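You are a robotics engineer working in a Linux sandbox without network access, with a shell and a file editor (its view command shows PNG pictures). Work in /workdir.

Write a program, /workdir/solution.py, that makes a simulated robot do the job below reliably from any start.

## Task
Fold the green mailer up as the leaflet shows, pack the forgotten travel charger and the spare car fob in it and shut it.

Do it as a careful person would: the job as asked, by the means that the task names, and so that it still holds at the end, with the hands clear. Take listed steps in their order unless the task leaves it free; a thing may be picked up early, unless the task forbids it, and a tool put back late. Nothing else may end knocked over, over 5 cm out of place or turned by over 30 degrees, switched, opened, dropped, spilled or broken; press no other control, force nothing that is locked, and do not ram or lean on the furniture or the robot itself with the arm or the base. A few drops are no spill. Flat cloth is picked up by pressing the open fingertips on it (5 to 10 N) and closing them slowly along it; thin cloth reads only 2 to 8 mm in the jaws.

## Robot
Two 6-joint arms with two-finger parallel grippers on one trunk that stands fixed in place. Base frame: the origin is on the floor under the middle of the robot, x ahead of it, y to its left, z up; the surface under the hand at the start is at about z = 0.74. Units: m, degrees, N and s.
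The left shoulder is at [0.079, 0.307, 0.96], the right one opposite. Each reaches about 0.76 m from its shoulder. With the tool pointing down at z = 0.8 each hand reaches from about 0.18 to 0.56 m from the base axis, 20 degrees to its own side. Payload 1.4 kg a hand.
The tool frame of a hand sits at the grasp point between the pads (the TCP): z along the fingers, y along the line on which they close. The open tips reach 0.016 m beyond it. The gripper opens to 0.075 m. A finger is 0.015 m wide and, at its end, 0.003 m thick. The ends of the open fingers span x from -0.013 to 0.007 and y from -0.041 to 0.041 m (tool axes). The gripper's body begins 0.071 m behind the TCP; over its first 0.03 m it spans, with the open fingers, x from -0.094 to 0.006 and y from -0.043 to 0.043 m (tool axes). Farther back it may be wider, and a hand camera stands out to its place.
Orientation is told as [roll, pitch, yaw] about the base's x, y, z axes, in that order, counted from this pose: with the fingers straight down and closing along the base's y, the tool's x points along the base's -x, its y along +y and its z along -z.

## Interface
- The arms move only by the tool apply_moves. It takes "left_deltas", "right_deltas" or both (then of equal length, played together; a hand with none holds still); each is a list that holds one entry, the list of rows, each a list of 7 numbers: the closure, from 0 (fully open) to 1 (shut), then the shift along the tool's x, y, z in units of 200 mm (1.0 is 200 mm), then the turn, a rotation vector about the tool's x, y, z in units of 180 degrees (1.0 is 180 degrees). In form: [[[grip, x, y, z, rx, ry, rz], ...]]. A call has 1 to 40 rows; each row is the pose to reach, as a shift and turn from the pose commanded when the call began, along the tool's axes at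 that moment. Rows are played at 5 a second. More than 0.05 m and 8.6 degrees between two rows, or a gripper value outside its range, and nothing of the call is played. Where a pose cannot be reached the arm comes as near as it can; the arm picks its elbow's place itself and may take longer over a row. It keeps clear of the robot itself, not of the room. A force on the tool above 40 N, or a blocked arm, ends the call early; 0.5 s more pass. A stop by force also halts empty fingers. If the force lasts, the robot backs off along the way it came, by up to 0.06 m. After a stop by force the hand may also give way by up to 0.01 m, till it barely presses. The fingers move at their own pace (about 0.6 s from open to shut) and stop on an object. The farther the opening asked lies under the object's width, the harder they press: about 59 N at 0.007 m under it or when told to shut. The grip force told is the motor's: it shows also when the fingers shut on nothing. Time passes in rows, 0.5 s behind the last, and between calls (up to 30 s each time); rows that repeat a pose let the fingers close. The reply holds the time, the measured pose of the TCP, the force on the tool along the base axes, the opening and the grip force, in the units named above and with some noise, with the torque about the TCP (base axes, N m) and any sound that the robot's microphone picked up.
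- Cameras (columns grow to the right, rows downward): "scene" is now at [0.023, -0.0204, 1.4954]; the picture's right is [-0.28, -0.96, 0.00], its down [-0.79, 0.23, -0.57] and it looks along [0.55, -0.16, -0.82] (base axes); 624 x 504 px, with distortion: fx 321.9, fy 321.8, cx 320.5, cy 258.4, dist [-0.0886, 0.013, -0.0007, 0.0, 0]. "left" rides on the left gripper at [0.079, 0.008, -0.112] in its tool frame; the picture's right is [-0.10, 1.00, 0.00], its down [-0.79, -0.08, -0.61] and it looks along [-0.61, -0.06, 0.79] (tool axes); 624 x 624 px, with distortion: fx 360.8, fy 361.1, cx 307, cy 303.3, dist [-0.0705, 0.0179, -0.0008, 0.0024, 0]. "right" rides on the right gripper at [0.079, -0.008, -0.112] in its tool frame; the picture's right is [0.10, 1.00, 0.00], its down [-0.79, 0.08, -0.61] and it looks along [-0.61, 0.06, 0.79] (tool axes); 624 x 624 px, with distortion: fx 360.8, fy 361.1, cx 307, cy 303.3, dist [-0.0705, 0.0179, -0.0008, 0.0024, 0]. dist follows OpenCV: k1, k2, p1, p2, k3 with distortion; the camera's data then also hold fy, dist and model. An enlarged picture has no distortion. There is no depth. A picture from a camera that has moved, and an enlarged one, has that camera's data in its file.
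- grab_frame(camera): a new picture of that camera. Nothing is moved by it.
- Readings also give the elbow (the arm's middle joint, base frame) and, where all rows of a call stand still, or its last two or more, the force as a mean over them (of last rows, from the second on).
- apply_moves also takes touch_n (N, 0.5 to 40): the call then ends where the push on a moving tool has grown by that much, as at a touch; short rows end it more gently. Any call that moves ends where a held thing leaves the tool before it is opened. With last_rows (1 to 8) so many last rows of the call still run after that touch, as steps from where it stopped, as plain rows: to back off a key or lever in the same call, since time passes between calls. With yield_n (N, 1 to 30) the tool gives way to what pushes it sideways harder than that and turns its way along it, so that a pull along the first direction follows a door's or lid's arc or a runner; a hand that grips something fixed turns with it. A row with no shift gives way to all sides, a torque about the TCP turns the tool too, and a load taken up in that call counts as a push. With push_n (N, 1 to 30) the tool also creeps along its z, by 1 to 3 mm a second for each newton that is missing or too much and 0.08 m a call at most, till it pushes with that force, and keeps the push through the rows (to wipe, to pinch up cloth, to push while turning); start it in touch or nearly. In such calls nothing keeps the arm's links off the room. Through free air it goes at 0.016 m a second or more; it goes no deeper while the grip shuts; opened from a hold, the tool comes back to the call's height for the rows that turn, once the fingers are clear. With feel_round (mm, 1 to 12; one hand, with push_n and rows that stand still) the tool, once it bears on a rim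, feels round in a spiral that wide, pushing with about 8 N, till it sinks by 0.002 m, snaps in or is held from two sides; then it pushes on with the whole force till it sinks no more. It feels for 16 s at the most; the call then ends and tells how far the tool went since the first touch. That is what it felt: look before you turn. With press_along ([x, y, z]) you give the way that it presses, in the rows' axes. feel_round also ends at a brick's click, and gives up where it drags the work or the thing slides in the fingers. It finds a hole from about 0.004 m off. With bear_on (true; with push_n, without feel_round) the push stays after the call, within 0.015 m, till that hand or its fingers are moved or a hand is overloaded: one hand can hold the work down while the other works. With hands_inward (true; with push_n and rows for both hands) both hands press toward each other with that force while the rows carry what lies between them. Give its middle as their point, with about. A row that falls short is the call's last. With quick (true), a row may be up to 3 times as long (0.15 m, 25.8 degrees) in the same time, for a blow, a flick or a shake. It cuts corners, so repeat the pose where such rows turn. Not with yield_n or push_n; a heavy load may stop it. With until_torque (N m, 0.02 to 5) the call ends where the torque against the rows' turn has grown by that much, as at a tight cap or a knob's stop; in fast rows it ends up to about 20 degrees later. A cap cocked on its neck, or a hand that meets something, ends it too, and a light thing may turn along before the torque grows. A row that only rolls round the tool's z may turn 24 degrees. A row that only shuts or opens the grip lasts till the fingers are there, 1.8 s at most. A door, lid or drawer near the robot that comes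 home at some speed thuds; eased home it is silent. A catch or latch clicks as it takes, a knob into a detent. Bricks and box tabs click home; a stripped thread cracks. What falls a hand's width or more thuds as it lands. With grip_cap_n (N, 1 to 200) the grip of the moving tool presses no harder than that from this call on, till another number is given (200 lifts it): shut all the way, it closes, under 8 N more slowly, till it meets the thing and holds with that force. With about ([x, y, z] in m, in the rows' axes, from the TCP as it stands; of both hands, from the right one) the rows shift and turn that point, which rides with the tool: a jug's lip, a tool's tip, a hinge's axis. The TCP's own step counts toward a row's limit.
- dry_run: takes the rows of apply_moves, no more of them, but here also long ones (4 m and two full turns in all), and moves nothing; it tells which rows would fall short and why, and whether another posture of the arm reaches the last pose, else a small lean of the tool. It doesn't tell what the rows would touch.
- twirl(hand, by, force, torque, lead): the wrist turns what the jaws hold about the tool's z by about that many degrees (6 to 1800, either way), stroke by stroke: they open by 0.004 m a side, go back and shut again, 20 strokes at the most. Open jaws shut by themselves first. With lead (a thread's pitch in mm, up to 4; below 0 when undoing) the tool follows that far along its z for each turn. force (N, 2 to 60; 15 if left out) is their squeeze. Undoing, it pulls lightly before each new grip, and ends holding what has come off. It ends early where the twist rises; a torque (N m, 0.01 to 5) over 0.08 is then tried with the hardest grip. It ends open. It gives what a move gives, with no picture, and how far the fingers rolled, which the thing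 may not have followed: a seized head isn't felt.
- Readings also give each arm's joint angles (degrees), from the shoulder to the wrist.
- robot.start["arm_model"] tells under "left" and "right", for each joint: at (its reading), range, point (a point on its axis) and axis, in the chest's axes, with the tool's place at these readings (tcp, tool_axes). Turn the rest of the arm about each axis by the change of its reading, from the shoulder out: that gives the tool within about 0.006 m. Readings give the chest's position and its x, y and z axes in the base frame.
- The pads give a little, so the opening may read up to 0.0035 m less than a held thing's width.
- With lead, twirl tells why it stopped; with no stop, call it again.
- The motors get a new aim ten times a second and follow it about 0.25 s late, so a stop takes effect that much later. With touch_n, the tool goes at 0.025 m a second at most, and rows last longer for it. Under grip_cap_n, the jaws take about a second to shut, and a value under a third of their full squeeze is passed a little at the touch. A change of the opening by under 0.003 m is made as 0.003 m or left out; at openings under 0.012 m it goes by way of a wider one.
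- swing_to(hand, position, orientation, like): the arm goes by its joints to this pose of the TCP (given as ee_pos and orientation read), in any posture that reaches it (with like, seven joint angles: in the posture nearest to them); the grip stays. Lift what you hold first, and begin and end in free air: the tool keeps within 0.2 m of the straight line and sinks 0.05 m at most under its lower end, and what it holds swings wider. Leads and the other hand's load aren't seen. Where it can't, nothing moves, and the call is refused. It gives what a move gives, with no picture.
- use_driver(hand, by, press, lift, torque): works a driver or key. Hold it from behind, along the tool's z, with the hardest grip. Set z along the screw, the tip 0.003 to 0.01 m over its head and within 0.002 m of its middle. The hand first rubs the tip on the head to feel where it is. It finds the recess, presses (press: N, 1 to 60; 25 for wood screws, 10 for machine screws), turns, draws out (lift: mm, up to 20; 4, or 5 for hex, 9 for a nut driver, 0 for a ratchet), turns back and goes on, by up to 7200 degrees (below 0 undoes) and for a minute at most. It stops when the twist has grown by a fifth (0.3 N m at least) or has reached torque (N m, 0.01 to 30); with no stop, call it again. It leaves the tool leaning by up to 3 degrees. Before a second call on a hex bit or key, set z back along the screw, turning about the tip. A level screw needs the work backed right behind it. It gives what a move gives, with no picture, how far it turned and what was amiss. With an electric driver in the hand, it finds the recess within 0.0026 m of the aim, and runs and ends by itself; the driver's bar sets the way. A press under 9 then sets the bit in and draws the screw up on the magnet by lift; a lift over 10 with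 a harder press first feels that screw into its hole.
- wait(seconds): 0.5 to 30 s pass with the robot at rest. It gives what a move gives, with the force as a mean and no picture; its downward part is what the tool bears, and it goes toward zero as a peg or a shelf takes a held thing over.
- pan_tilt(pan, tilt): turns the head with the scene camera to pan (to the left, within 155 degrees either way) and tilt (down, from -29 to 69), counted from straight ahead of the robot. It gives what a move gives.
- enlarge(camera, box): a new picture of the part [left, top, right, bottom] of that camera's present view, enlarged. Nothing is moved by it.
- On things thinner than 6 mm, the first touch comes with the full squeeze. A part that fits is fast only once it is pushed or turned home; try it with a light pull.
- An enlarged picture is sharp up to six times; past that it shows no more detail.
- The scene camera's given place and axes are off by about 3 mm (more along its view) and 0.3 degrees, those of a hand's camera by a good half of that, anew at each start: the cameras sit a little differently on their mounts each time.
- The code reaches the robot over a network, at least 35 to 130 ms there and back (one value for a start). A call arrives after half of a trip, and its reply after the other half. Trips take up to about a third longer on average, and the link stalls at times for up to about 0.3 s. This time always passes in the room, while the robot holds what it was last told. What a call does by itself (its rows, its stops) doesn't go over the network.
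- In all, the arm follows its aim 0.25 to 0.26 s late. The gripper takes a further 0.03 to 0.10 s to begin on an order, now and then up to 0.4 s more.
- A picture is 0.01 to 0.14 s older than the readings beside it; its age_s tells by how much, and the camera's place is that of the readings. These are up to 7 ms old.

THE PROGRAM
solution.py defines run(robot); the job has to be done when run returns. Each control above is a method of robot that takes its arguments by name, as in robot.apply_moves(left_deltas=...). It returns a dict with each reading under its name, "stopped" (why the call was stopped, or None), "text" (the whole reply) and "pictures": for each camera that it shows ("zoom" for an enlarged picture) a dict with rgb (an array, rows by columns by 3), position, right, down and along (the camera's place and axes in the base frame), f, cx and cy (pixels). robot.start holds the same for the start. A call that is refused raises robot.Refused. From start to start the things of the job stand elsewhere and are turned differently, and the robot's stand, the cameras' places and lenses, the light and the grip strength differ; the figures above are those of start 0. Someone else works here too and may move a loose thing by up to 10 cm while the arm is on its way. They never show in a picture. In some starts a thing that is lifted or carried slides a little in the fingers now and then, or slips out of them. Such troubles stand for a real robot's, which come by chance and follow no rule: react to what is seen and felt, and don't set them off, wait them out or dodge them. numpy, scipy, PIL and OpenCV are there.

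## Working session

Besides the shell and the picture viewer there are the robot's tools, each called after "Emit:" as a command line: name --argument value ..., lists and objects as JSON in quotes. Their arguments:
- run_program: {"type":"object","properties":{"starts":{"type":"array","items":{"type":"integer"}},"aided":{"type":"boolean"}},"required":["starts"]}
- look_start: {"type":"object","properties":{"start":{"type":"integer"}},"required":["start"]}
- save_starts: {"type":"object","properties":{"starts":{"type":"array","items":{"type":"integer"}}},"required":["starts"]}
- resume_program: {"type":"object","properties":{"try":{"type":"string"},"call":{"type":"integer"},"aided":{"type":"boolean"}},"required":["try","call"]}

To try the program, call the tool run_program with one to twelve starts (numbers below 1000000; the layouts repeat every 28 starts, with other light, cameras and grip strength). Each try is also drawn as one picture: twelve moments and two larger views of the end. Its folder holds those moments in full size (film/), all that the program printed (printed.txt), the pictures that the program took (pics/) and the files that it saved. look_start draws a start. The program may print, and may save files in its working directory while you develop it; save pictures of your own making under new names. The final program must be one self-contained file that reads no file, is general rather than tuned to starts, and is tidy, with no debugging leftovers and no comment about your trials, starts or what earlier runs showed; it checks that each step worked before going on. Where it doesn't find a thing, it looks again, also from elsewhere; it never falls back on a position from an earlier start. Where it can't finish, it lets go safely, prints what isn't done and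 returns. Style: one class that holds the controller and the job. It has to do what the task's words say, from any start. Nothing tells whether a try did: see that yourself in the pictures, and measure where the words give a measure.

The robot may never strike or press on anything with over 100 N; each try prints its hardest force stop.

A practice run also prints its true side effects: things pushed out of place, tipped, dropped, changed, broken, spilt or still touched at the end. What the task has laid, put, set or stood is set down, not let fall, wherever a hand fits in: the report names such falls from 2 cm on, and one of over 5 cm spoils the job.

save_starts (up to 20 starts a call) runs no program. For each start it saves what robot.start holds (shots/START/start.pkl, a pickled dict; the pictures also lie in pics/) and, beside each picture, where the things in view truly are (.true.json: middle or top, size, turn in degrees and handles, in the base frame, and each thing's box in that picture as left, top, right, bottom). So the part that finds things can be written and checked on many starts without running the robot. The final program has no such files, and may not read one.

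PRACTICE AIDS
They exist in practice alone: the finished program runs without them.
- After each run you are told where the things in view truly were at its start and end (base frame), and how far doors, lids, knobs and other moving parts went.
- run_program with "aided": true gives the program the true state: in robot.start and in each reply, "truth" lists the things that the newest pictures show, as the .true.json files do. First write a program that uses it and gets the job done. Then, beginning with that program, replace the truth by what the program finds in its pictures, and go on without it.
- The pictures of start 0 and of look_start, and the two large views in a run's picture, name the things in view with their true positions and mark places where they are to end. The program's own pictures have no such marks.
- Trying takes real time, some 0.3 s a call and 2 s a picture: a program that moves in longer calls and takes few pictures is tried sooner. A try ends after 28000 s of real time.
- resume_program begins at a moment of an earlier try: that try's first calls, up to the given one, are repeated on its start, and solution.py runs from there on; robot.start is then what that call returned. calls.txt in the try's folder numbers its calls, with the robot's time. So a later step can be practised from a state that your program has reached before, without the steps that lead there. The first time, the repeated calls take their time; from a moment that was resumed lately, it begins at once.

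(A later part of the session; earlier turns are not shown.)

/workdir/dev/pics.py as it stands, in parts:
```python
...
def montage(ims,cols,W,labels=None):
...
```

```bash
cd /workdir; cat runs/083_start6052/printed.txt; cat src/e_fold.py
```

```text
clear the charger out of the way: the charger is no longer where it was seen
Not done: raise the back wall and all after it (it did not work in several tries).
    # ------------------------------------------------------------------ the flat mailer

    def drag(self):
        """One stroke of two pressing fingertips that takes the flat mailer toward its goal."""
        mailer, turn = self.mailer, wrap(self.goal["yaw"] - self.mailer["yaw"])
        forward_reach = max(np.vstack(self.outlines(dict(mailer, x=0, yaw=yaw)))[:, 0].max()
                            for yaw in mailer["yaw"] + np.linspace(0, np.clip(turn, -45, 45), 5))
        start = vec(mailer["x"], mailer["y"], 0) + 12 * heading(mailer["yaw"] + 90)
        end = vec(min(self.goal["x"], self.back_limit - 15 - forward_reach), self.goal["y"], 0)
        shift = end + 12 * heading(self.goal["yaw"] + 90) - start
        slack = 25 / max(np.linalg.norm(shift) + 1.8 * abs(turn), 10)  # the fingers travel a little in vain
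        stroke_turn, stroke_shift = (1.45 + slack) * turn, (1.05 + slack) * shift
        gain = min(1, 62 / (abs(stroke_turn) + 1e-6), 120 / (np.linalg.norm(stroke_shift) + 1e-6))
        frames = [dict(zip("xy", start + share * gain * stroke_shift), yaw=(share - 0.5) * gain * stroke_turn - 90)
                  for share in np.linspace(0, 1, 5)]
        strokes = {}
        for hand in HANDS:
            points = [self.placed(hand, Way(vec(104, 0, CARD), np.eye(3)), frame).at for frame in frames]
            for tilt, toward in ((20, 0), *((tilt, bearing(SHOULDER - points[2])) for tilt in (20, 33, 46))):
                strokes[hand] = [Way(point, tool(-90, 0, tilt, toward), force=3.5 * unit(point - last) - 7 * UP)
                                 for point, last in zip(points, points[:1] + points)]
                if min(self.plan(hand, way)[1] for way in strokes[hand] + [shifted(strokes[hand][0], 0, 0, 50)]) > 6:
                    break
        self.move({hand: [shifted(stroke[0], 0, 0, 50)] for hand, stroke in strokes.items()}, 230, AHEAD)
        self.move({hand: [shifted(stroke[0], 0, 0, 9), *stroke, stroke[-1]._replace(force=-3.5 * UP),
                          shifted(stroke[-1], 0, 0, 20)] for hand, stroke in strokes.items()}, 65, AHEAD)
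        self.move({hand: [shifted(stroke[-1], 80, 0, 80)] for hand, stroke in strokes.items()}, 230, AHEAD)
        self.mailer = dict(mailer, x=mailer["x"] + gain * shift[0], y=mailer["y"] + gain * shift[1],
                           yaw=mailer["yaw"] + 0.8 * gain * turn)
        self.relocate()

    def pry(self, hand, edge, roll):
        """Kinks up a flat flap that ends at u = edge: one finger pins the card behind the crease, the
        other grips the edge, and the hand rolls."""
        def edge_finger(u, z, force=(0, 0, 0), tilt=10):
            return Way(vec(u, 0, z), tool(-90, 0, tilt), OPEN, (0, -OPEN / 2, TIP), force)

        def pinning_finger(tilt, gap, width, force):
            return Way(vec(edge - 76.5, 0, CARD), tool(-90, 0, tilt), gap, (0, width / 2 + 1.5, TIP), force)

        landing = edge_finger(edge + 8, 0, -2 * UP)
        self.move({hand: [edge_finger(edge + 8, 30)]}, 230)
        self.move({hand: [edge_finger(edge + 8, 6), landing]}, 60)
        self.feel_table(hand, landing)
        self.move({hand: [edge_finger(edge + 8, 0, -0.8 * UP), edge_finger(edge - 1, 0, -0.8 * UP - U)]}, 50)
        edge = self.where(hand, landing.point).at[0]
        press = -27 * UP - 1.2 * U
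        self.move({hand: [edge_finger(edge, 0, -1.5 * UP - 1.2 * U, 4.2), pinning_finger(4.2, OPEN, OPEN, press)]}, 80)
        self.move({hand: [pinning_finger(4.2, 0, OPEN, press)]}, squeeze=LIGHT_GRIP)
        gripped = width = self.width(hand)
        if gripped > 55:
            edge += 74 - gripped
            self.move({hand: [pinning_finger(-roll * 74 / gripped, 0, gripped - 2, -27 * UP)]}, 60, squeeze=LIGHT_GRIP)
            width = self.width(hand)
        tilt = -13 if gripped > 55 else 4
        self.move({hand: [pinning_finger(tilt - 1, 0, width, -27 * UP), pinning_finger(tilt, OPEN, width, -13 * UP),
                          shifted(pinning_finger(tilt, OPEN, OPEN, 0), 4, 0, 20)]}, 60, squeeze=LIGHT_GRIP)
        self.stand_by(hand, camera=-90)

    def wedge(self, hand, flap, edge, v=0):
        """Slides the shut fingers under a kinked-up flap that ends at u = edge."""
        rise = np.clip(self.mailer[flap] / 2 - 2, 2, 4.5)
        landing = Way(vec(edge + 14, v, 2.5), tool(-90, 0, 55), force=-1.5 * UP)
        self.move({hand: [shifted(landing, 0, 0, 45)]}, 230)
        self.move({hand: [shifted(landing, 0, 0, 7.5), landing]}, 60)
        self.feel_table(hand, landing)
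        self.move({hand: [shifted(landing, 0, 0, rise), shifted(landing, -29, 0, rise)]}, 45)

    def pin_base(self, hand, way, force):
        self.move({hand: [shifted(way, 0, 0, 40)]}, 200)
        self.move({hand: [shifted(way, 0, 0, 9), way, way._replace(force=-force * UP)]}, 80)

    @staticmethod
    def behind_wall(angles, distance, tilt, force=0.0, v=0):
        """Shut fingers that push on a wall of the mailer that lies sideways, or on the lid beyond it."""
        at, inward = along_chain(U, HALF_DEPTH, (WALL, LID), angles, distance)
        return Way(at + v * V, tool(-90, 0, tilt), force=force * inward)

    def overbend_wall(self, hand, tilts, distance, v=0):
        """Pushes a wall far past upright and keeps it there, so that it springs back to about upright."""
        def pushes(angles, effort):
            return [self.behind_wall([angle], distance, np.interp(angle, list(tilts), list(tilts.values())),
                                     effort * np.interp(angle, (15, 50, 70, 147), (0.3, 1.5, 2.5, 5.7)), v)
                    for angle in angles]

        self.move({hand: pushes(tilts, 1)}, 80)
        self.wait(9)
        self.move({hand: pushes((125, 100, 75, 55), 0)}, 100)

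    def raise_back_wall(self):
        """Lifts the lid till the fingers fit behind the back wall, and folds that."""
        hand, holder = self.lid_hand, OTHER[self.lid_hand]
        pin = Way(vec(30, 0, CARD), tool(-90, 0, 53))

        def free(u, z, tilt, lean=0):
            return Way(vec(u, 0, z), tool(-90, lean, tilt))

        self.pin_base(holder, pin, 15)
        if self.mailer["back"] < 28:
            self.wedge(hand, "tuck", HALF_DEPTH + WALL + LID + TUCK)
            self.move({hand: [self.behind_wall((3, 3, 14), 222, 62, 0.3), self.behind_wall((10, 9, 15), 212, 72, 0.4),
                              free(222, 74, 80, 8), free(190, 78, 80, 4)]}, 100)
            self.move({hand: [self.behind_wall((40, 20), 156, 78, 0.6), self.behind_wall((60, 25), 162, 74, 0.8),
                              self.behind_wall((80, 30), 168, 70, 1)]}, 120)
            approach = [self.behind_wall((55, 20), 160, 72), self.behind_wall((32, 6), 150, 78)]
        else:
            approach = [free(310, 60, 70)]
        self.move({hand: approach + [free(150, 50, 77), free(108, 19, 71)]}, 120)
        self.overbend_wall(hand, {35: 72, 50: 74, 70: 70, 90: 60, 110: 54, 125: 49, 147: 45}, 52)
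        self.move({hand: [free(170, 60, 65), free(240, 90, 55)],
                   holder: [shifted(pin, 0, 0, 27), shifted(pin, 30, 0, 60)]}, 200)
        self.stand_by(camera=-90)

    @staticmethod
    def over_lid():
        """The way by which the hand on the lid's side gets over the standing lid to the base."""
        return [Way(vec(200, -20, 210), tool(-90, 20, 25)), Way(vec(170, -30, 268), tool(-90, 35, 10)),
                Way(vec(10, -30, 268), tool(-90, 35)), Way(vec(10, -20, 150), tool(-90, 40))]

    def raise_front_wall(self):
        hand, holder = OTHER[self.lid_hand], self.lid_hand
        pin = Way(vec(15, -10, 7), tool(-90, 35))
        self.move({holder: self.over_lid()}, 230)
        self.pin_base(holder, pin, 11)
        self.wedge(hand, "front", HALF_DEPTH + WALL, -16)
        self.overbend_wall(hand, {15: 58, 30: 62, 50: 62, 70: 60, 90: 56, 110: 54, 125: 52, 147: 50}, 54, -16)
        self.move({hand: [Way(vec(160, -20, 80), tool(-90, 0, 45))], holder: [shifted(pin, -5, 0, 35)]}, 150)
        self.move({holder: self.over_lid()[::-1]}, 230)
        self.stand_by(camera=-90)

    def turn_round(self):
        """Takes the mailer by its front wall and turns it to face the robot."""
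        self.release()
        if abs(wrap(self.mailer["yaw"] + 90)) > 45:
            self.move({self.lid_hand: self.over_lid()[:3]}, 230)
        self.hold(self.lid_hand, "front wall")

    # ------------------------------------------------------------------ holding the mailer

    def holds_card(self, hand):
        """Whether the jaws have shut on card. They are given more time if they are still wide."""
        if self.width(hand) > 11:
            self.wait(1)
        return 0.8 < self.width(hand) < 14

    def pinch(self, hand, way, frame=None):
        self.move({hand: [way._replace(gap=0)] * 4}, frame=frame)
        if not self.holds_card(hand):
            raise RuntimeError(f"the {hand} hand missed its hold on the mailer")
        return way._replace(gap=0)

    def held_slope(self):
        """The slope at which the front or back wall is held. Till a side stands, they lean out a little, so that
        their ears swing clear of the side walls."""
        return 88 if any(self.mailer[f"{hand} outer"] > 80 for hand in HANDS) else 86

    def pinch_front_wall(self, hand):
        def at(slope):
            return turned(FRONT_WALL, spin(U, 90 - slope), (0, -HALF_DEPTH, CARD / 2))._replace(gap=52)

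        found = at(self.mailer["front"])._replace(axes=FRONT_WALL.axes)
        self.move({hand: [shifted(found, 0, 0, 110), found]}, 150, self.mailer)
        return self.pinch(hand, at(self.held_slope()), self.mailer)

    def pinch_lid(self, hand):
        """Pinches the lid's top corner and stands the back wall up by it."""
        found = on_lid(LID_CORNER, self.mailer["back"], self.mailer["lid"])._replace(axes=LID_CORNER.axes, gap=66)
        upright = on_lid(LID_CORNER, self.held_slope(), 1)._replace(gap=66)
        self.move({hand: [shifted(backed(upright, 85), 50, -20, 0), backed(found, 80), found, upright]})
        return self.pinch(hand, upright)

    def draw_to_goal(self, hand, way):
        """Slides the mailer to its goal by a part that the hand pinches."""
        frames = [self.toward_goal(share) for share in np.linspace(0, 1, 7)]
        self.move({hand: [self.placed(hand, shifted(way, 0, 0, 1), frame) for frame in frames]}, 75, AHEAD)
        self.mailer = frames[-1]

    def hold(self, hand, part):
        """Has a hand pinch a part of the mailer and press it onto the table, at its goal if it has strayed."""
        if self.held and self.held[:2] == (hand, part):
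            return
        self.release()
        if part == "lid" and not self.near_goal(25, 8):
            self.hold("left" if self.mailer["y"] > 0 else "right", "front wall")
            self.release()
        way = self.pinch_lid(hand) if part == "lid" else self.pinch_front_wall(hand)
        if part != "lid" and not self.near_goal(8, 3):
            self.draw_to_goal(hand, way)
        self.move({hand: [way._replace(force=-6 * UP)] * 2}, 70)
        self.held = Hold(hand, part, self.where(hand)._replace(force=-6 * UP), self.site())
        self.look()

    def let_go(self, hand, part, squeeze=FULL_GRIP):
        """Takes the load off a hand that pinches the mailer, opens it and draws it back."""
        here = self.where(hand)._replace(gap=0)
        opened = here._replace(gap=50 if part == "lid" else 34)
        clear = backed(opened, 90) if part == "lid" else shifted(opened, 0, 0, 75)
        self.move({hand: [here, here, opened, opened, opened, clear]}, squeeze=squeeze)
        self.stand_by(hand)

    def release(self):
        if self.held:
            held, self.held = self.held, None
            self.let_go(held.hand, held.part)
            self.look()

    # ------------------------------------------------------------------ ears and side walls

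    def overbend_flap(self, hand, hinge, facing, reach, top, effort):
        """Pushes an upright flap round its crease to the angle `top` and keeps it there. `facing` is 1
        for a flap at the back and -1 for one at the front."""
        def push(angle, force=0.0, distance=0.0):
            outward = heading(facing * (90 - angle))
            at = hinge + (reach + angle / 14) * heading(-facing * angle) + (5.5 + distance) * outward
            axes = tool(-90, 0.4 * max(angle - 70, 0), 60) if facing > 0 else tool(0, 47)
            return Way(at, axes, force=-force * outward)

        ready = push(0, distance=14)
        approach = ((75, 0, 35), (30, 0, 8)) if facing > 0 else ((60, 0, 75), (10, 0, 60))
        path = [Way(vec(270, -15, 175), tool(-90, 10))] * (facing > 0)
        self.move({hand: path + [shifted(ready, *offset) for offset in approach] + [ready]}, 210)
        self.move({hand: [push(angle, effort + angle / 70) for angle in (0, 30, 60, 90, 115, top)]}, 90)
        self.wait(5)
        self.move({hand: [push(115), push(90), push(65), shifted(push(65), 70, 0, 35)]}, 160)
        self.stand_by(hand, camera=-90 if facing > 0 else 0)

    def fold_ear(self, hand, wall, extra):
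        self.hold(OTHER[hand], "lid" if wall == "back" else "front wall")
        facing = 1 if wall == "back" else -1
        hinge = vec(93, facing * (HALF_DEPTH + 22 / np.tan(np.radians(self.mailer[wall]))), 22)
        self.overbend_flap(hand, hinge, facing, 30, 146 + 4 * facing + extra, 0)

    @staticmethod
    def behind_side(angles, tilt, lean, gap, force, clear=0.0):
        """The inner finger pushing near the end of the side's inner wall, the other one outside."""
        at, inward = along_chain(U, HALF_WIDTH, (WALL, RIM), angles, WALL + RIM + 51)
        axes = tool(-90, lean, tilt)
        thickness = 3 if inward @ axes[:, 1] > 0 else 0
        return Way(at + 0.55 * lean * V - clear * inward, axes, gap, (5 if lean else 0, gap / 2 + thickness, TIP),
                   force * inward)

    def get_under_side(self, hand):
        """Has the holding hand tip the box a little, so that the fingers can slide under a flat side."""
        holder, _, held, frame = self.held
        under = Way(vec(218, 0, 10), tool(-90, 0, 55))
        self.move({holder: [turned(shifted(held, 0, 0, 0), spin(V, 4.5), HALF_WIDTH * U)]}, 80, frame)
        self.move({hand: [shifted(under, 37, 0, 30)]}, 200)
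        self.move({hand: [shifted(under, 34, 0, 1), under]}, 80)
        self.move({holder: [held]}, 80, frame)

    @staticmethod
    def outside_wall(angle, tilt, lean, force=0.0, gap=OPEN, clear=0.0):
        """The outer finger pushing on a side's outer wall."""
        at, inward = along_chain(U, HALF_WIDTH, (), (angle,), 52)
        return Way(at + 0.55 * lean * V - clear * inward, tool(-90, lean, tilt), gap, (5, -gap / 2, TIP),
                   force * inward)

    def stand_side_up(self, hand, outer):
        """Stands up a side that has sprung open with its inner wall already bent in. The outer finger does that,
        so that the inner wall keeps clear of the ears."""
        pushes = ((max(outer, 70), 48, 34, 1.2), (91, 34, 44, 2), (91, 14, 47, 2, 58))
        path = [self.outside_wall(*push) for push in pushes] + [self.behind_side((90, 57, 55), 8, 47, 55, 1.3)]
        self.move({hand: path}, 70, glide=True)

    def roll_side(self, hand):
        """Stands a side up, rolls its inner wall over the ears and presses it home."""
        def come_to(way):
            self.move({hand: [shifted(backed(way, 70), 15, 0, 25), backed(way, 70), way]})

        holder = OTHER[hand]
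        self.hold(holder, "lid")
        names = [f"{hand} {part}" for part in SIDE_PARTS]
        doubled = {f"{hand} {part}": angle for part, angle in DOUBLED.items()}
        found = vec(*map(self.mailer.get, names))
        stages = [stage for stage in ROLL if sum(stage[-1][0]) > found.sum() + 10] or ROLL[-1:]
        if found[0] < 14:
            self.get_under_side(hand)
        elif found[0] > 80:
            come_to(shifted(ASTRIDE_SIDE, 0, 0, 5)._replace(gap=50))
            stages = []
        elif found[1] + found[2] > 78:
            come_to(self.outside_wall(found[0], 62, 20, clear=10))
            self.stand_side_up(hand, found[0])
            stages = ROLL[-1:]
        else:
            come_to(self.behind_side(found, *stages[0][0][1:-1], 0, 10))
        for stage in stages:
            path = [self.behind_side(np.maximum(angles, found), *manner) for angles, *manner in stage]
            self.mailer.update(zip(names, np.maximum(found, sprung_back(stage[-1][0]))))
            self.move({hand: path}, np.interp(sum(stage[0][0]), (30, 180), (100, 60)), glide=True)
            if np.linalg.norm(self.where(hand, path[-1].point).at - path[-1].at) > 18:
                raise RuntimeError("the side wall jams")
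        stand_up = spin(U, 89.5 - self.mailer["back"])
        self.move({holder: [turned(self.held.way, stand_up, (0, HALF_DEPTH, 0))]}, 60, self.held.frame)
        self.press_rim(hand)
        self.mailer.update(doubled, front=88, back=88)
        self.let_go(hand, "double wall", LIGHT_GRIP)
        self.look({names[0]: (0, 92)})
        if self.mailer[names[0]] < 84:
            raise RuntimeError("the tabs do not hold the side wall")
        self.mailer.update(doubled)
        self.fixed.update(doubled)
        self.rolled.add(hand)

    def press_rim(self, hand):
        """Squeezes the double wall shut and leans on its rim with the palm, once more after both tabs have
        clicked. As they may go home unheard, it does so five times at most."""
        self.clicks = 0
        for force in (19, 23, 24, 24, 24):
            clicked = self.clicks >= 2
            self.move({hand: [ASTRIDE_SIDE] * 2})
            if not self.holds_card(hand) or self.width(hand) < 2 * CARD:
                raise RuntimeError("the jaws have not shut on a double wall")
            palm = Way(self.where(hand, PALM).at * (1, 1, 0) + 70 * UP, tool(-90, 48), 0, PALM)
            self.move({hand: [palm._replace(force=-share * force * UP) for share in (0, 0, 0.4, 1, 1, 1)]}, 60,
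                      squeeze=5, partly=True)
            if clicked:
                return
            self.move({hand: [palm, shifted(palm, 0, 0, 10)._replace(gap=20)]}, 80, squeeze=5)

    # ------------------------------------------------------------------ the lid

    def bend_wing(self, hand, extra):
        self.hold(OTHER[hand], "lid")
        self.overbend_flap(hand, vec(84.8, HALF_DEPTH, 134), 1, 35, 153 + extra, 1.3)

    def kink_tuck(self, hand):
        """Pinches the tuck flap and rolls it forward, as far as the wings allow."""
        flap = Way(vec(55, HALF_DEPTH, 202), tool(0, 65))

        def at(angle, gap=0, force=(0, 0, 0)):
            return on_lid(flap, 90, -angle / 30, angle)._replace(gap=gap, force=force)

        self.release()
        start = on_lid(flap, self.mailer["back"], self.mailer["lid"], self.mailer["tuck"])._replace(gap=50)
        self.move({hand: [backed(start, 100), start]}, 180)
        self.pinch(hand, start)
        self.move({hand: [at(angle, 0, V - 6 * UP) for angle in (15, 40, 60, 84)]}, 100)
        self.wait(5)
        if not self.holds_card(hand):
            raise RuntimeError("the tuck flap has slipped out of the fingers")
        self.move({hand: [at(62), at(45), at(45, 30), at(45, 30), backed(at(45, 30), 70)]}, 120)
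        self.mailer["tuck"] = 46.0
        self.stand_by(hand)

    @staticmethod
    def on_tuck(lid, tuck, distance, force=0.0, clear=0.0):
        """A fingertip that pushes on the tuck flap's face at a distance from its crease."""
        at, inward = along_chain(V, HALF_DEPTH, (WALL, LID), (90, lid, tuck), WALL + LID + distance)
        axes = tool(0, 40, np.interp(lid + tuck, (70, 160), (0, 30)), -90)
        return Way(at - (4.5 + clear) * inward, axes, force=force * inward)

    @staticmethod
    def on_tuck_edge(lid, tuck, force=0.0, clear=0.0):
        """The fingers' slanted ridge that pushes the tuck flap's free edge toward the lid's hinge."""
        at = along_chain(V, HALF_DEPTH, (WALL, LID), (90, lid, tuck), WALL + LID + TUCK)[0]
        axes = tool(-90, np.interp(tuck, (47, 65, 90, 120), (14, 16, 23, 32)))
        radius = at - (0, HALF_DEPTH, WALL + CARD / 2)
        push = 100 * np.cross(U, radius) / (radius @ radius) - force * unit(radius)
        return Way(at - clear * axes @ unit(vec(-1, 0, 1)), axes, 0, (-16.3, 0, TIP - 11.3), push * (force > 0))

    @staticmethod
    def backstop(force=0.0, clear=0.0, height=0.0):
        """A fingertip behind the back wall that keeps the box from sliding."""
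        return Way(vec(-10, 63.5 + clear, 48 + height), tool(0, 53, 14, 90), force=-force * V)

    def set_backstop(self, hand):
        self.move({hand: [BEHIND_BOX, self.backstop(0, 31, 20), self.backstop(0, 11), self.backstop()]}, 200)

    def clear_backstop(self, hand):
        self.move({hand: [self.backstop(0, 20), self.backstop(0, 31, 40), BEHIND_BOX]}, 200)
        self.stand_by()

    def train_lid(self, hand):
        """Swings the lid down once, so that it stays half shut with the wings inside."""
        def pushes(first, last):
            return [self.on_tuck(lid, tuck + lid / 14, 24, lid / 40) for lid in np.linspace(first, last, 4)]

        stop, start, tuck = OTHER[hand], self.mailer["lid"], self.mailer["tuck"]
        ready = self.on_tuck(start, tuck, 24, clear=15)
        self.move({hand: [shifted(ready, 110, 0, 40), shifted(ready, 0, 0, 25), ready]}, 200)
        self.move({hand: pushes(start, 50)}, 80)
        self.set_backstop(stop)
        self.move({hand: pushes(50, 71), stop: [self.backstop(force) for force in (0, 0.3, 0.6, 1)]}, 80)
        self.wait(4)
        clear = self.on_tuck(37, tuck, 24, clear=35)
        self.move({hand: [self.on_tuck(55, tuck + 2, 24), self.on_tuck(37, tuck, 24), clear,
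                          shifted(clear, 140, 0, 10)], stop: [self.backstop()]}, 150)
        self.mailer["lid"] = 38.0
        self.clear_backstop(stop)

    def curl_tuck(self, hand):
        """Bends the tuck flap further by its edge, so that a push on its face no longer slips."""
        stop, lid, tuck = OTHER[hand], self.mailer["lid"], self.mailer["tuck"]
        ready = self.on_tuck_edge(lid, tuck, clear=14)
        self.move({hand: [shifted(ready, 150, 0, 40), shifted(ready, 0, 0, 30), ready]}, 200)
        self.set_backstop(stop)
        self.move({hand: [self.on_tuck_edge(lid, tuck + 2, 0.5), self.on_tuck_edge(lid, max(tuck + 5, 65), 1.8),
                          self.on_tuck_edge(lid - 2, 90, 2.5), self.on_tuck_edge(lid - 4, 122, 3.2)],
                   stop: [self.backstop(force) for force in (0, 0.5, 1, 1.8)]}, 60)
        self.wait(5)
        clear = self.on_tuck_edge(lid, 66, clear=20)
        self.move({hand: [self.on_tuck_edge(lid - 2, 90, 1), self.on_tuck_edge(lid, 66), clear,
                          shifted(clear, 0, 0, 25), shifted(clear, 150, 0, 40)], stop: [self.backstop()]}, 100)
        self.clear_backstop(stop)

    @staticmethod
    def astride_tuck(lid, tuck, distance, force=0.0, gap=OPEN, down=0.0, clear=0.0):
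        """The near finger's pad that pushes on the tuck flap's face, with the far finger over the lid."""
        at, inward = along_chain(V, HALF_DEPTH, (WALL, LID), (90, lid, tuck), WALL + LID + distance)
        axes = tool(0, 42, np.interp(lid + tuck, (125, 160, 180), (11, 14, 31)), -90)
        return Way(at - clear * inward, axes, gap, (5, gap / 2, TIP), force * inward - down * UP)

    def tuck_in(self, hand):
        """Pushes the tuck flap in high over the front wall, and then the lid down till the flap stays inside.
        The finger slides toward the crease at first, and at last lets the flap out against the wall while the
        lid is still held. The arm gives way, so each stage's lag is made up for."""
        stop, start = OTHER[hand], (self.mailer["lid"], self.mailer["tuck"], 51)
        ready = self.astride_tuck(*start, clear=35)
        self.move({hand: [shifted(ready, 150, 0, 20), ready, self.astride_tuck(*start, clear=8)]}, 200)
        self.set_backstop(stop)
        lag = np.zeros(3)
        for stage in ((*start, 0.5), *TUCK_PUSHES):
            way = self.astride_tuck(*stage)
            self.move({hand: [way._replace(at=way.at + lag)], stop: [self.backstop(0.9 * stage[3])]}, 55, glide=True)
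            slid = max(self.where(stop).at[1] - self.backstop().at[1], 0) * V
            miss = (way.at + slid - self.where(hand, way.point).at) * (V + UP)
            lag = np.clip(lag + 0.8 * miss, -11, 11)
        eased = shifted(self.astride_tuck(72, 92, 29, gap=55), *slid)
        clear = shifted(eased, 0, -14, 6)._replace(gap=OPEN, point=(5, OPEN / 2, TIP))
        path = [eased._replace(force=0.5 * V - 1.5 * UP), clear, shifted(clear, 0, 0, 65), shifted(clear, 150, 0, 80)]
        self.move({hand: path, stop: [self.backstop(0, slid[1])]}, 100, glide=True)
        self.clear_backstop(stop)

    def draw_nearer(self):
        """Pushes a box that has been shoved away or askew back, with a fingertip of each hand behind it."""
        def behind(clear=0.0, height=0.0):
            return shifted(self.backstop(0, clear, height), 65, 0, 0)

        beside = BEHIND_BOX._replace(at=vec(160, 75, 100))
        goal = dict(self.goal, x=min(self.goal["x"], self.mailer["x"] - 10), y=self.mailer["y"])
        self.move(dict.fromkeys(HANDS, [beside, behind(22, 15), behind(8)]), 200)
        self.move(dict.fromkeys(HANDS, [behind()] * 2), 60, goal)
        self.mailer.update(goal)
        self.move(dict.fromkeys(HANDS, [behind(20), behind(25, 25), beside]), 200)
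        self.stand_by()

    def press_lid(self, hand):
        def on_top(lid, force=0.0, clear=0.0):
            at, inward = along_chain(V, HALF_DEPTH, (WALL,), (90, lid), WALL + 88)
            return Way(at - (3.5 + clear) * inward, tool(0, 38), force=force * inward)

        lid = self.mailer["lid"]
        self.move({hand: [shifted(on_top(lid, clear=40), 110, 0, 10), on_top(lid, clear=25)]}, 200)
        self.move({hand: [on_top(lid), on_top(max(lid, 78), 3), on_top(90, 5), on_top(91, 8)]}, 60)
        self.wait(7)
        self.move({hand: [on_top(90), on_top(90, clear=70)]}, 150)
        self.stand_by(hand)
        self.lid_pressed = True

    def work_on_lid(self, hand):
        """Does the next thing that the lid needs on its way down."""
        self.lid_pressed = False
        if self.mailer["lid"] < 30:
            return self.train_lid(hand)
        if self.mailer["x"] > 436 or (self.mailer["x"] > 375 and self.apart(self.goal)[1] > 11):
            return self.draw_nearer()
        if self.mailer["lid"] < 76:
            self.look_from_side(OTHER[hand])
        lid, tuck = self.mailer["lid"], self.mailer["tuck"]
        if lid > 73 or (lid > 57 and tuck > 96):
            return self.press_lid(hand)
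        return self.curl_tuck(hand) if tuck < 59 else self.tuck_in(hand)
```

View /workdir/runs/083_start6052/film.png

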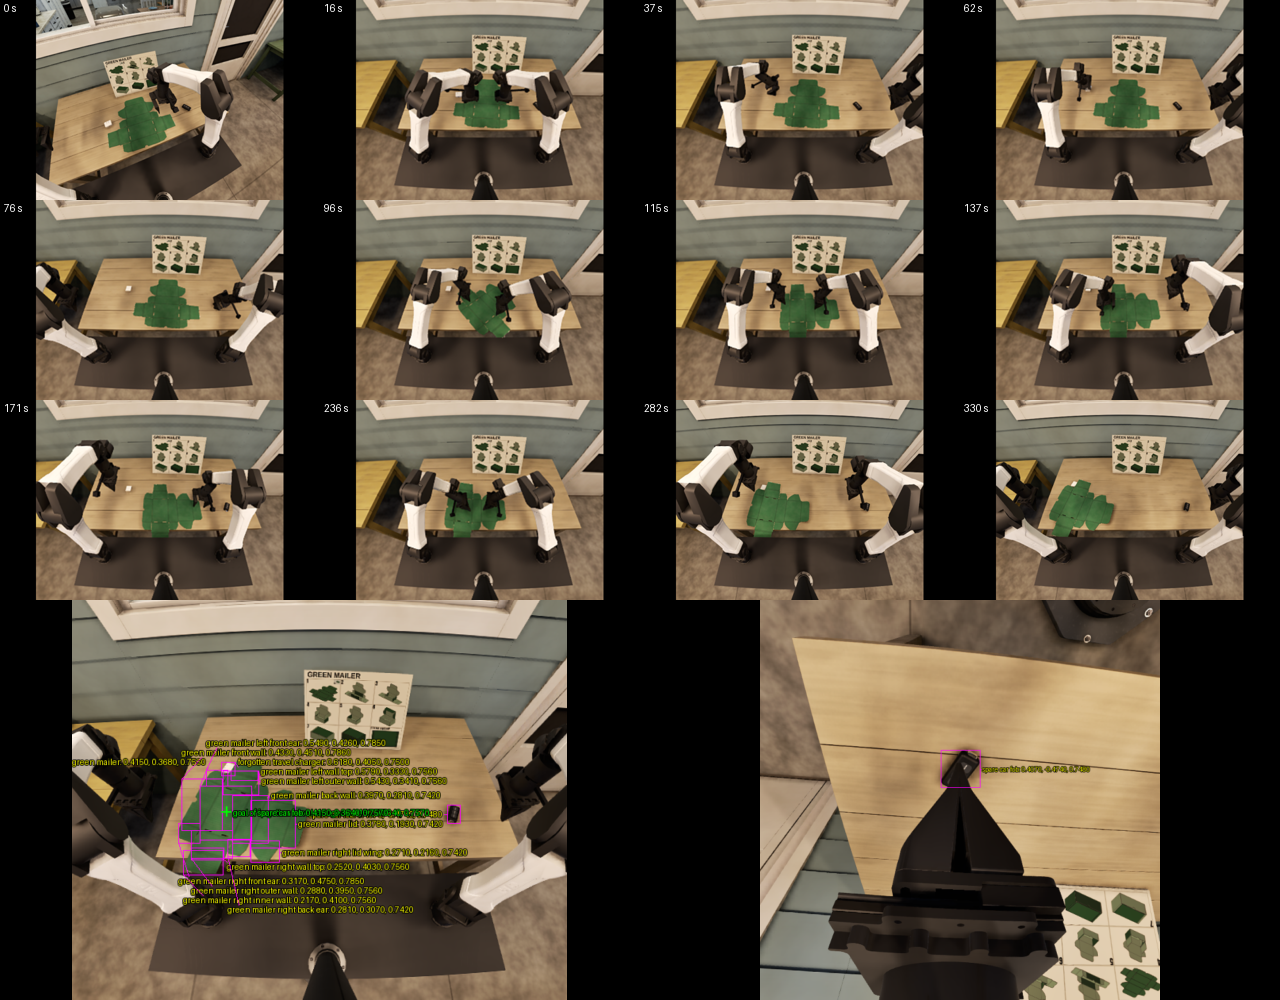

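```bash
cd /workdir && ls runs/083_start6052/pics | grep png | tail -32 | tr '\n' ' '; echo; ls runs/083_start6052/film; sed -n '190,330p' runs/083_start6052/calls.txt | cut -c1-150 | grep -v dry_run | head -90; cat dev/pics.py
```

```text
115_right.png 118_right.png 134_scene.png 135_zoom.png 137_zoom.png 145_scene.png 146_zoom.png 154_scene.png 155_zoom.png 163_scene.png 164_zoom.png 167_left.png 168_right.png 172_left.png 173_right.png 176_left.png 177_right.png 181_zoom.png 182_zoom.png 201_zoom.png 220_zoom.png 239_zoom.png 258_zoom.png 286_zoom.png 287_scene.png 288_zoom.png 316_zoom.png 317_scene.png 318_zoom.png 346_zoom.png 347_scene.png 348_zoom.png 
00_0s.png
01_16s.png
02_37s.png
03_62s.png
04_76s.png
05_96s.png
06_115s.png
07_137s.png
08_171s.png
09_236s.png
10_282s.png
11_330s.png
191 161.4 s apply_moves
193 163.7 s apply_moves
195 167.1 s apply_moves
197 168.7 s apply_moves
198 168.8 s enlarge
200 170.8 s apply_moves
202 172.3 s apply_moves
204 173.5 s apply_moves
206 175.2 s apply_moves
208 180.8 s apply_moves
210 182.5 s apply_moves
212 185.1 s apply_moves
214 186.5 s apply_moves
215 186.6 s enlarge
217 188.7 s apply_moves
219 190.1 s apply_moves
221 191.4 s apply_moves
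223 193.1 s apply_moves
225 198.7 s apply_moves
227 200.5 s apply_moves
229 203.2 s apply_moves
231 204.7 s apply_moves
232 204.8 s enlarge
234 207.4 s apply_moves
236 209.5 s apply_moves
238 211.8 s apply_moves
240 213.6 s apply_moves
242 215.3 s apply_moves
244 217.5 s apply_moves
246 219.9 s apply_moves
248 223.4 s apply_moves
250 226.4 s apply_moves
251 236.0 s wait
253 238.0 s apply_moves
255 239.6 s apply_moves
257 241.9 s apply_moves
258 241.9 s enlarge
259 242.5 s grab_frame
260 243.4 s enlarge
262 246.0 s apply_moves
264 248.1 s apply_moves
266 250.3 s apply_moves
268 252.3 s apply_moves
270 254.2 s apply_moves
272 256.4 s apply_moves
274 258.9 s apply_moves
276 262.3 s apply_moves
278 265.3 s apply_moves
279 274.9 s wait
281 277.0 s apply_moves
283 278.7 s apply_moves
285 280.9 s apply_moves
286 281.0 s enlarge
287 281.6 s grab_frame
288 282.5 s enlarge
290 285.1 s apply_moves
292 287.1 s apply_moves
294 289.2 s apply_moves
296 291.0 s apply_moves
298 292.8 s apply_moves
300 295.1 s apply_moves
302 297.5 s apply_moves
304 301.0 s apply_moves
306 304.4 s apply_moves
307 314.0 s wait
309 316.2 s apply_moves
311 317.9 s apply_moves
313 320.0 s apply_moves
314 320.1 s enlarge
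315 320.7 s grab_frame
316 321.6 s enlarge
318 323.6 s apply_moves
320 324.9 s apply_moves
321 326.1 s swing_to
323 327.1 s apply_moves
325 328.4 s apply_moves
326 329.6 s swing_to
import glob,json,cv2,numpy as np,os
def rundir(r): r=r.split('_'); return glob.glob(f'/workdir/runs/{r[0]}_start{r[1]}')[0]
def picmap(d):
    calls=[int(l.split()[0]) for l in open(d+'/calls.txt') if l.split()[3].strip(':,') in('grab_frame','enlarge')]
    fs=[f for f in sorted(glob.glob(d+'/pics/*.png'),key=lambda f:int(os.path.basename(f).split('_')[0])) if not os.path.basename(f).startswith('000')]
    return dict(zip(calls[::-1],fs[::-1]))
def load(f):
    p=json.load(open(f[:-4]+'.json')); p['rgb']=cv2.imread(f)[...,::-1].copy(); return p
def montage(ims,cols,W,labels=None):
    out=[]
    for n,i in enumerate(ims):
        i=(255*(i/255.)**.8).astype('u1'); h=int(W*504/624); k=min(W/i.shape[1],h/i.shape[0]); i=cv2.resize(i,None,fx=k,fy=k,interpolation=cv2.INTER_AREA)
        o=np.zeros((h+1,W+1,3),'u1'); o[:i.shape[0],:i.shape[1]]=i[:h+1,:W+1]
        if labels: cv2.putText(o,labels[n],(3,18),0,.6,(0,0,255),2)
        out.append(o)
    while len(out)%cols: out.append(0*out[0])
    cv2.imwrite('/workdir/tmp/a.png',np.vstack([np.hstack(out[i:i+cols]) for i in range(0,len(out),cols)]))
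```

```bash
cd /workdir && python3 - <<'X'
import sys; sys.path.insert(0,'/workdir/dev')
from pics import *
d='runs/083_start6052/'
fs=['pics/182_zoom.png','pics/201_zoom.png','pics/220_zoom.png','pics/239_zoom.png','pics/258_zoom.png','film/09_236s.png','pics/288_zoom.png','pics/318_zoom.png','pics/348_zoom.png']
montage([cv2.imread(d+f) for f in fs],3,624,[os.path.basename(f) for f in fs])
X
```

```text
(no output)
```

View /workdir/tmp/a.png

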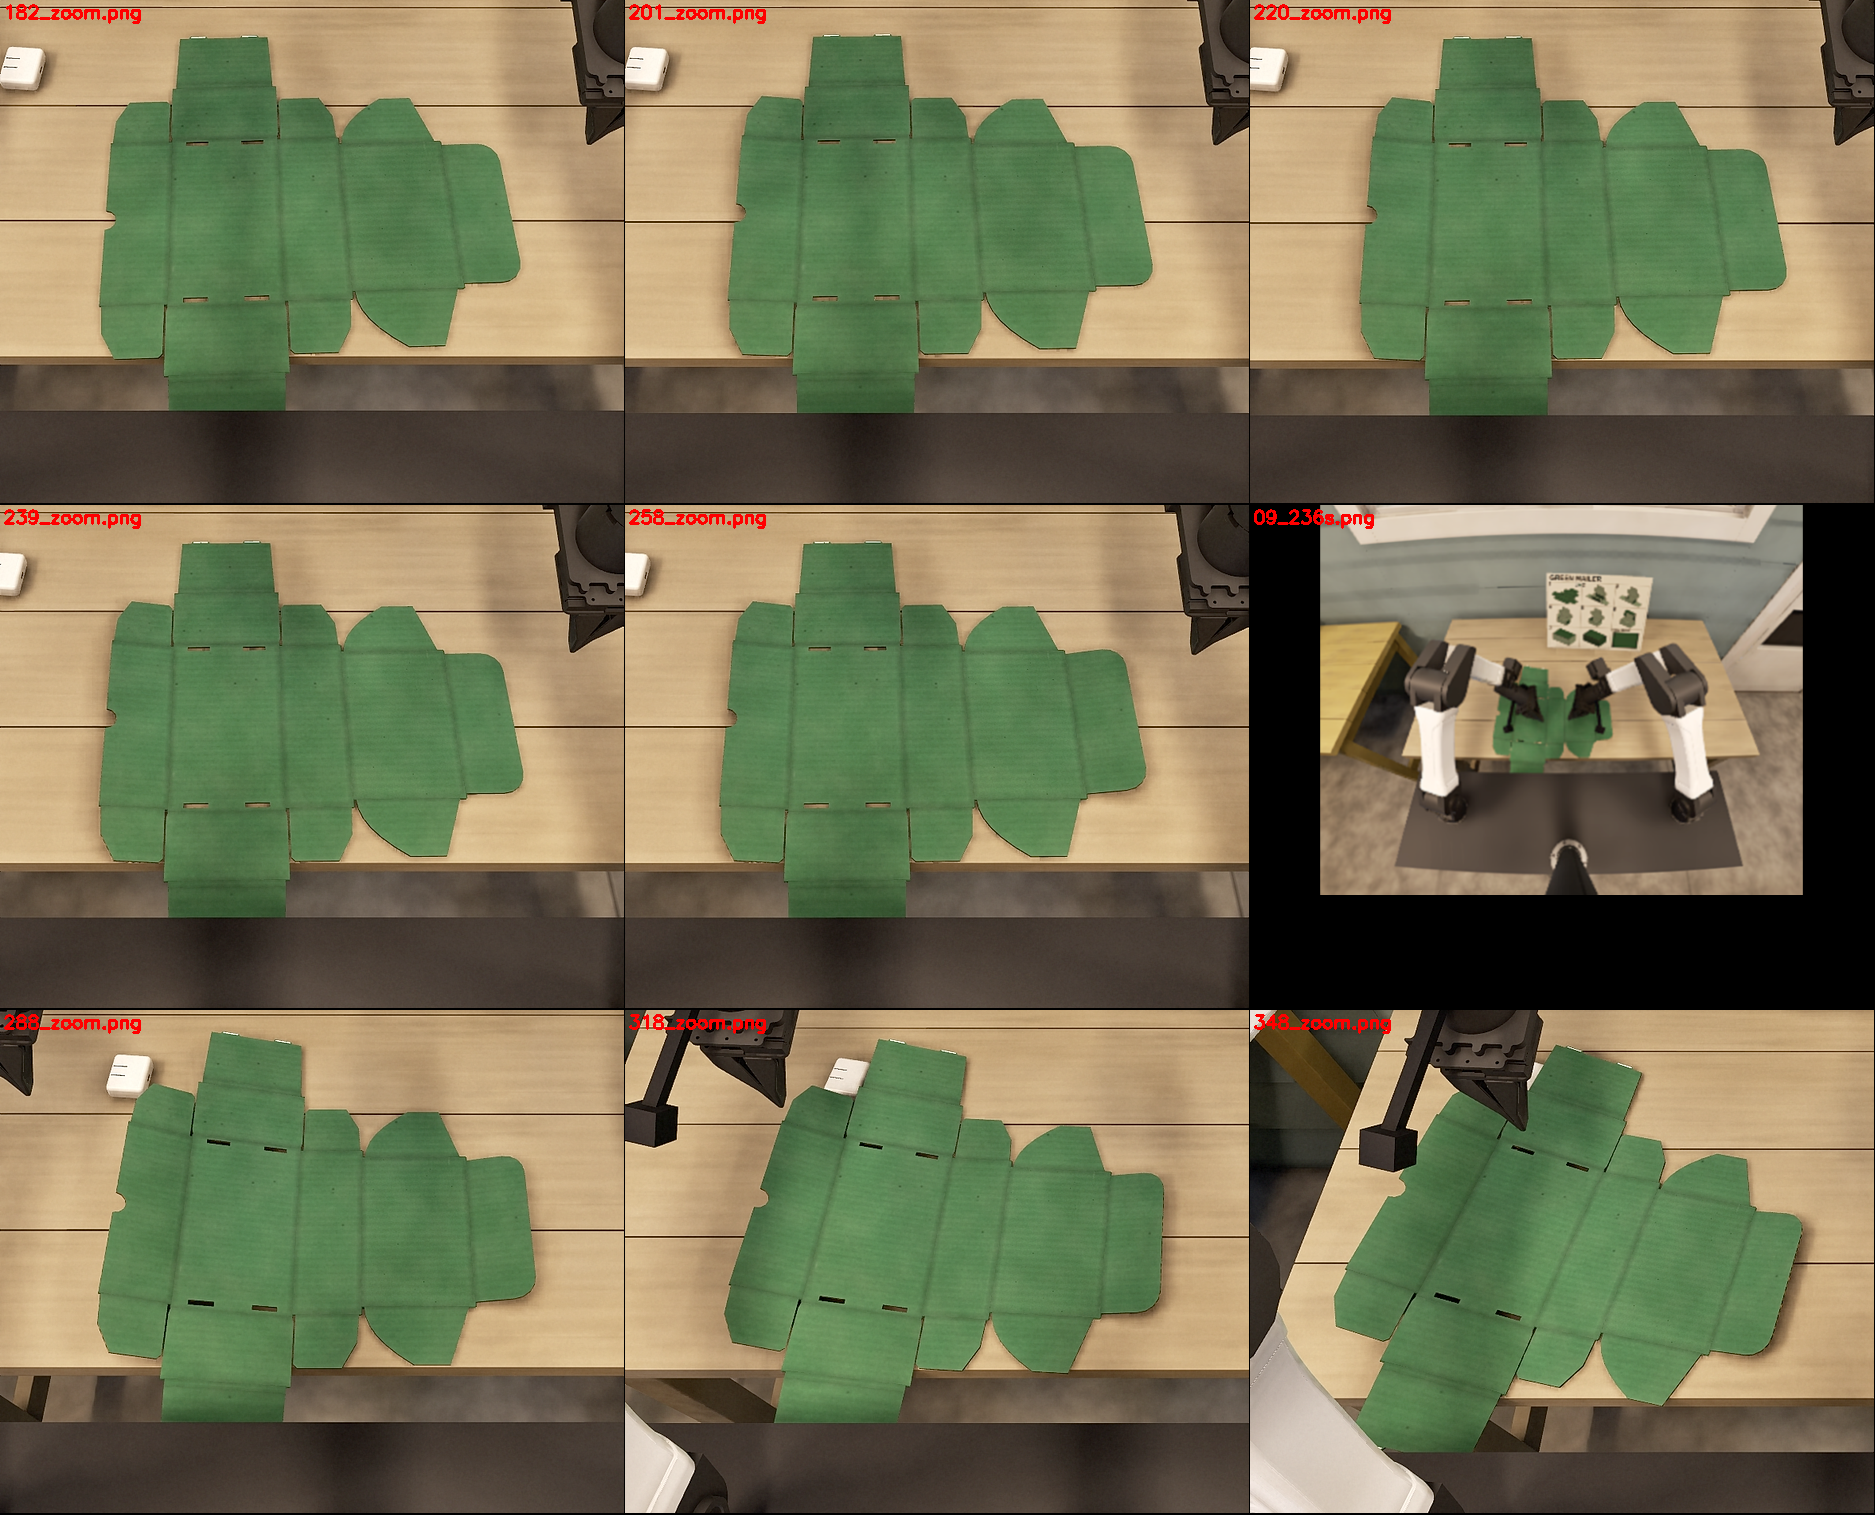

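```bash
cd /workdir && cat mkdev.sh; cat dev/x_at.py; ls dev; cat dev/l.sh; cat dev/devwrap.py 2>/dev/null | head -120
```

```text
#!/bin/sh
cd /workdir; ./build.sh && (cat job.py dev/wrap.py $2; echo "OPTIONS=dict($1)") > solution.py; python3 -c "import solution"

class Dev(Dev):
    def __init__(s,robot,src=None,what=None,until=None):
        s.f=open('log.txt','w',buffering=1); s.n=0; s.t0=time.time(); s.truth={}; s.items={}; s.meta=[]; s.until=until; s.shown={}
        d=next(d for d in (pickle.load(open(f,'rb')) for f in glob.glob(f'/workdir/runs/{src}/state_*.pkl')) if d['what'].startswith(what))
        s.skip=d.pop('what'); s.__dict__.update(d); s.robot=robot; s.reading=robot.start; s.held=None; s.n=0; s.failed_grips={h:[] for h in HANDS}
        s.command={h:(*s.read_pose(h),OPEN) for h in HANDS}
        for h in HANDS: s.settle(h)
        s.note(robot.start); s.relocate(); s.look()
    def call(s,name,**kw):
        r=super().call(name,**kw)
        if name=='dry_run' and 'fall short' in r['text']: s.say('FULL',r['text'][:900])
        return r
__pycache__
blank.py
cal26.pkl
cal4.pkl
dry.pkl
ed.py
exp.py
fake.py
kin.py
l.sh
lib.py
m.py
model.py
mont.py
pics.py
prim.py
reach.py
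relook.py
sidefit.py
tk.py
wrap.py
x_at.py
x_at2.py
x_grasp.py
x_inject.py
x_probe.py
x_reach.py
x_side.py
#!/bin/sh
# l.sh RUN_START FROM [TO] : log lines between step headers
r=${1%_*}; s=${1#*_}; awk -v a="=== $2" -v b="=== ${3:-ZZZ}" 'index($0,a){p=1} index($0,b){p=0} p' /workdir/runs/${r}_start$s/log.txt | grep -v '^  File\|^    \|^Traceback\|END {' | cut -c1-${W:-170}
```

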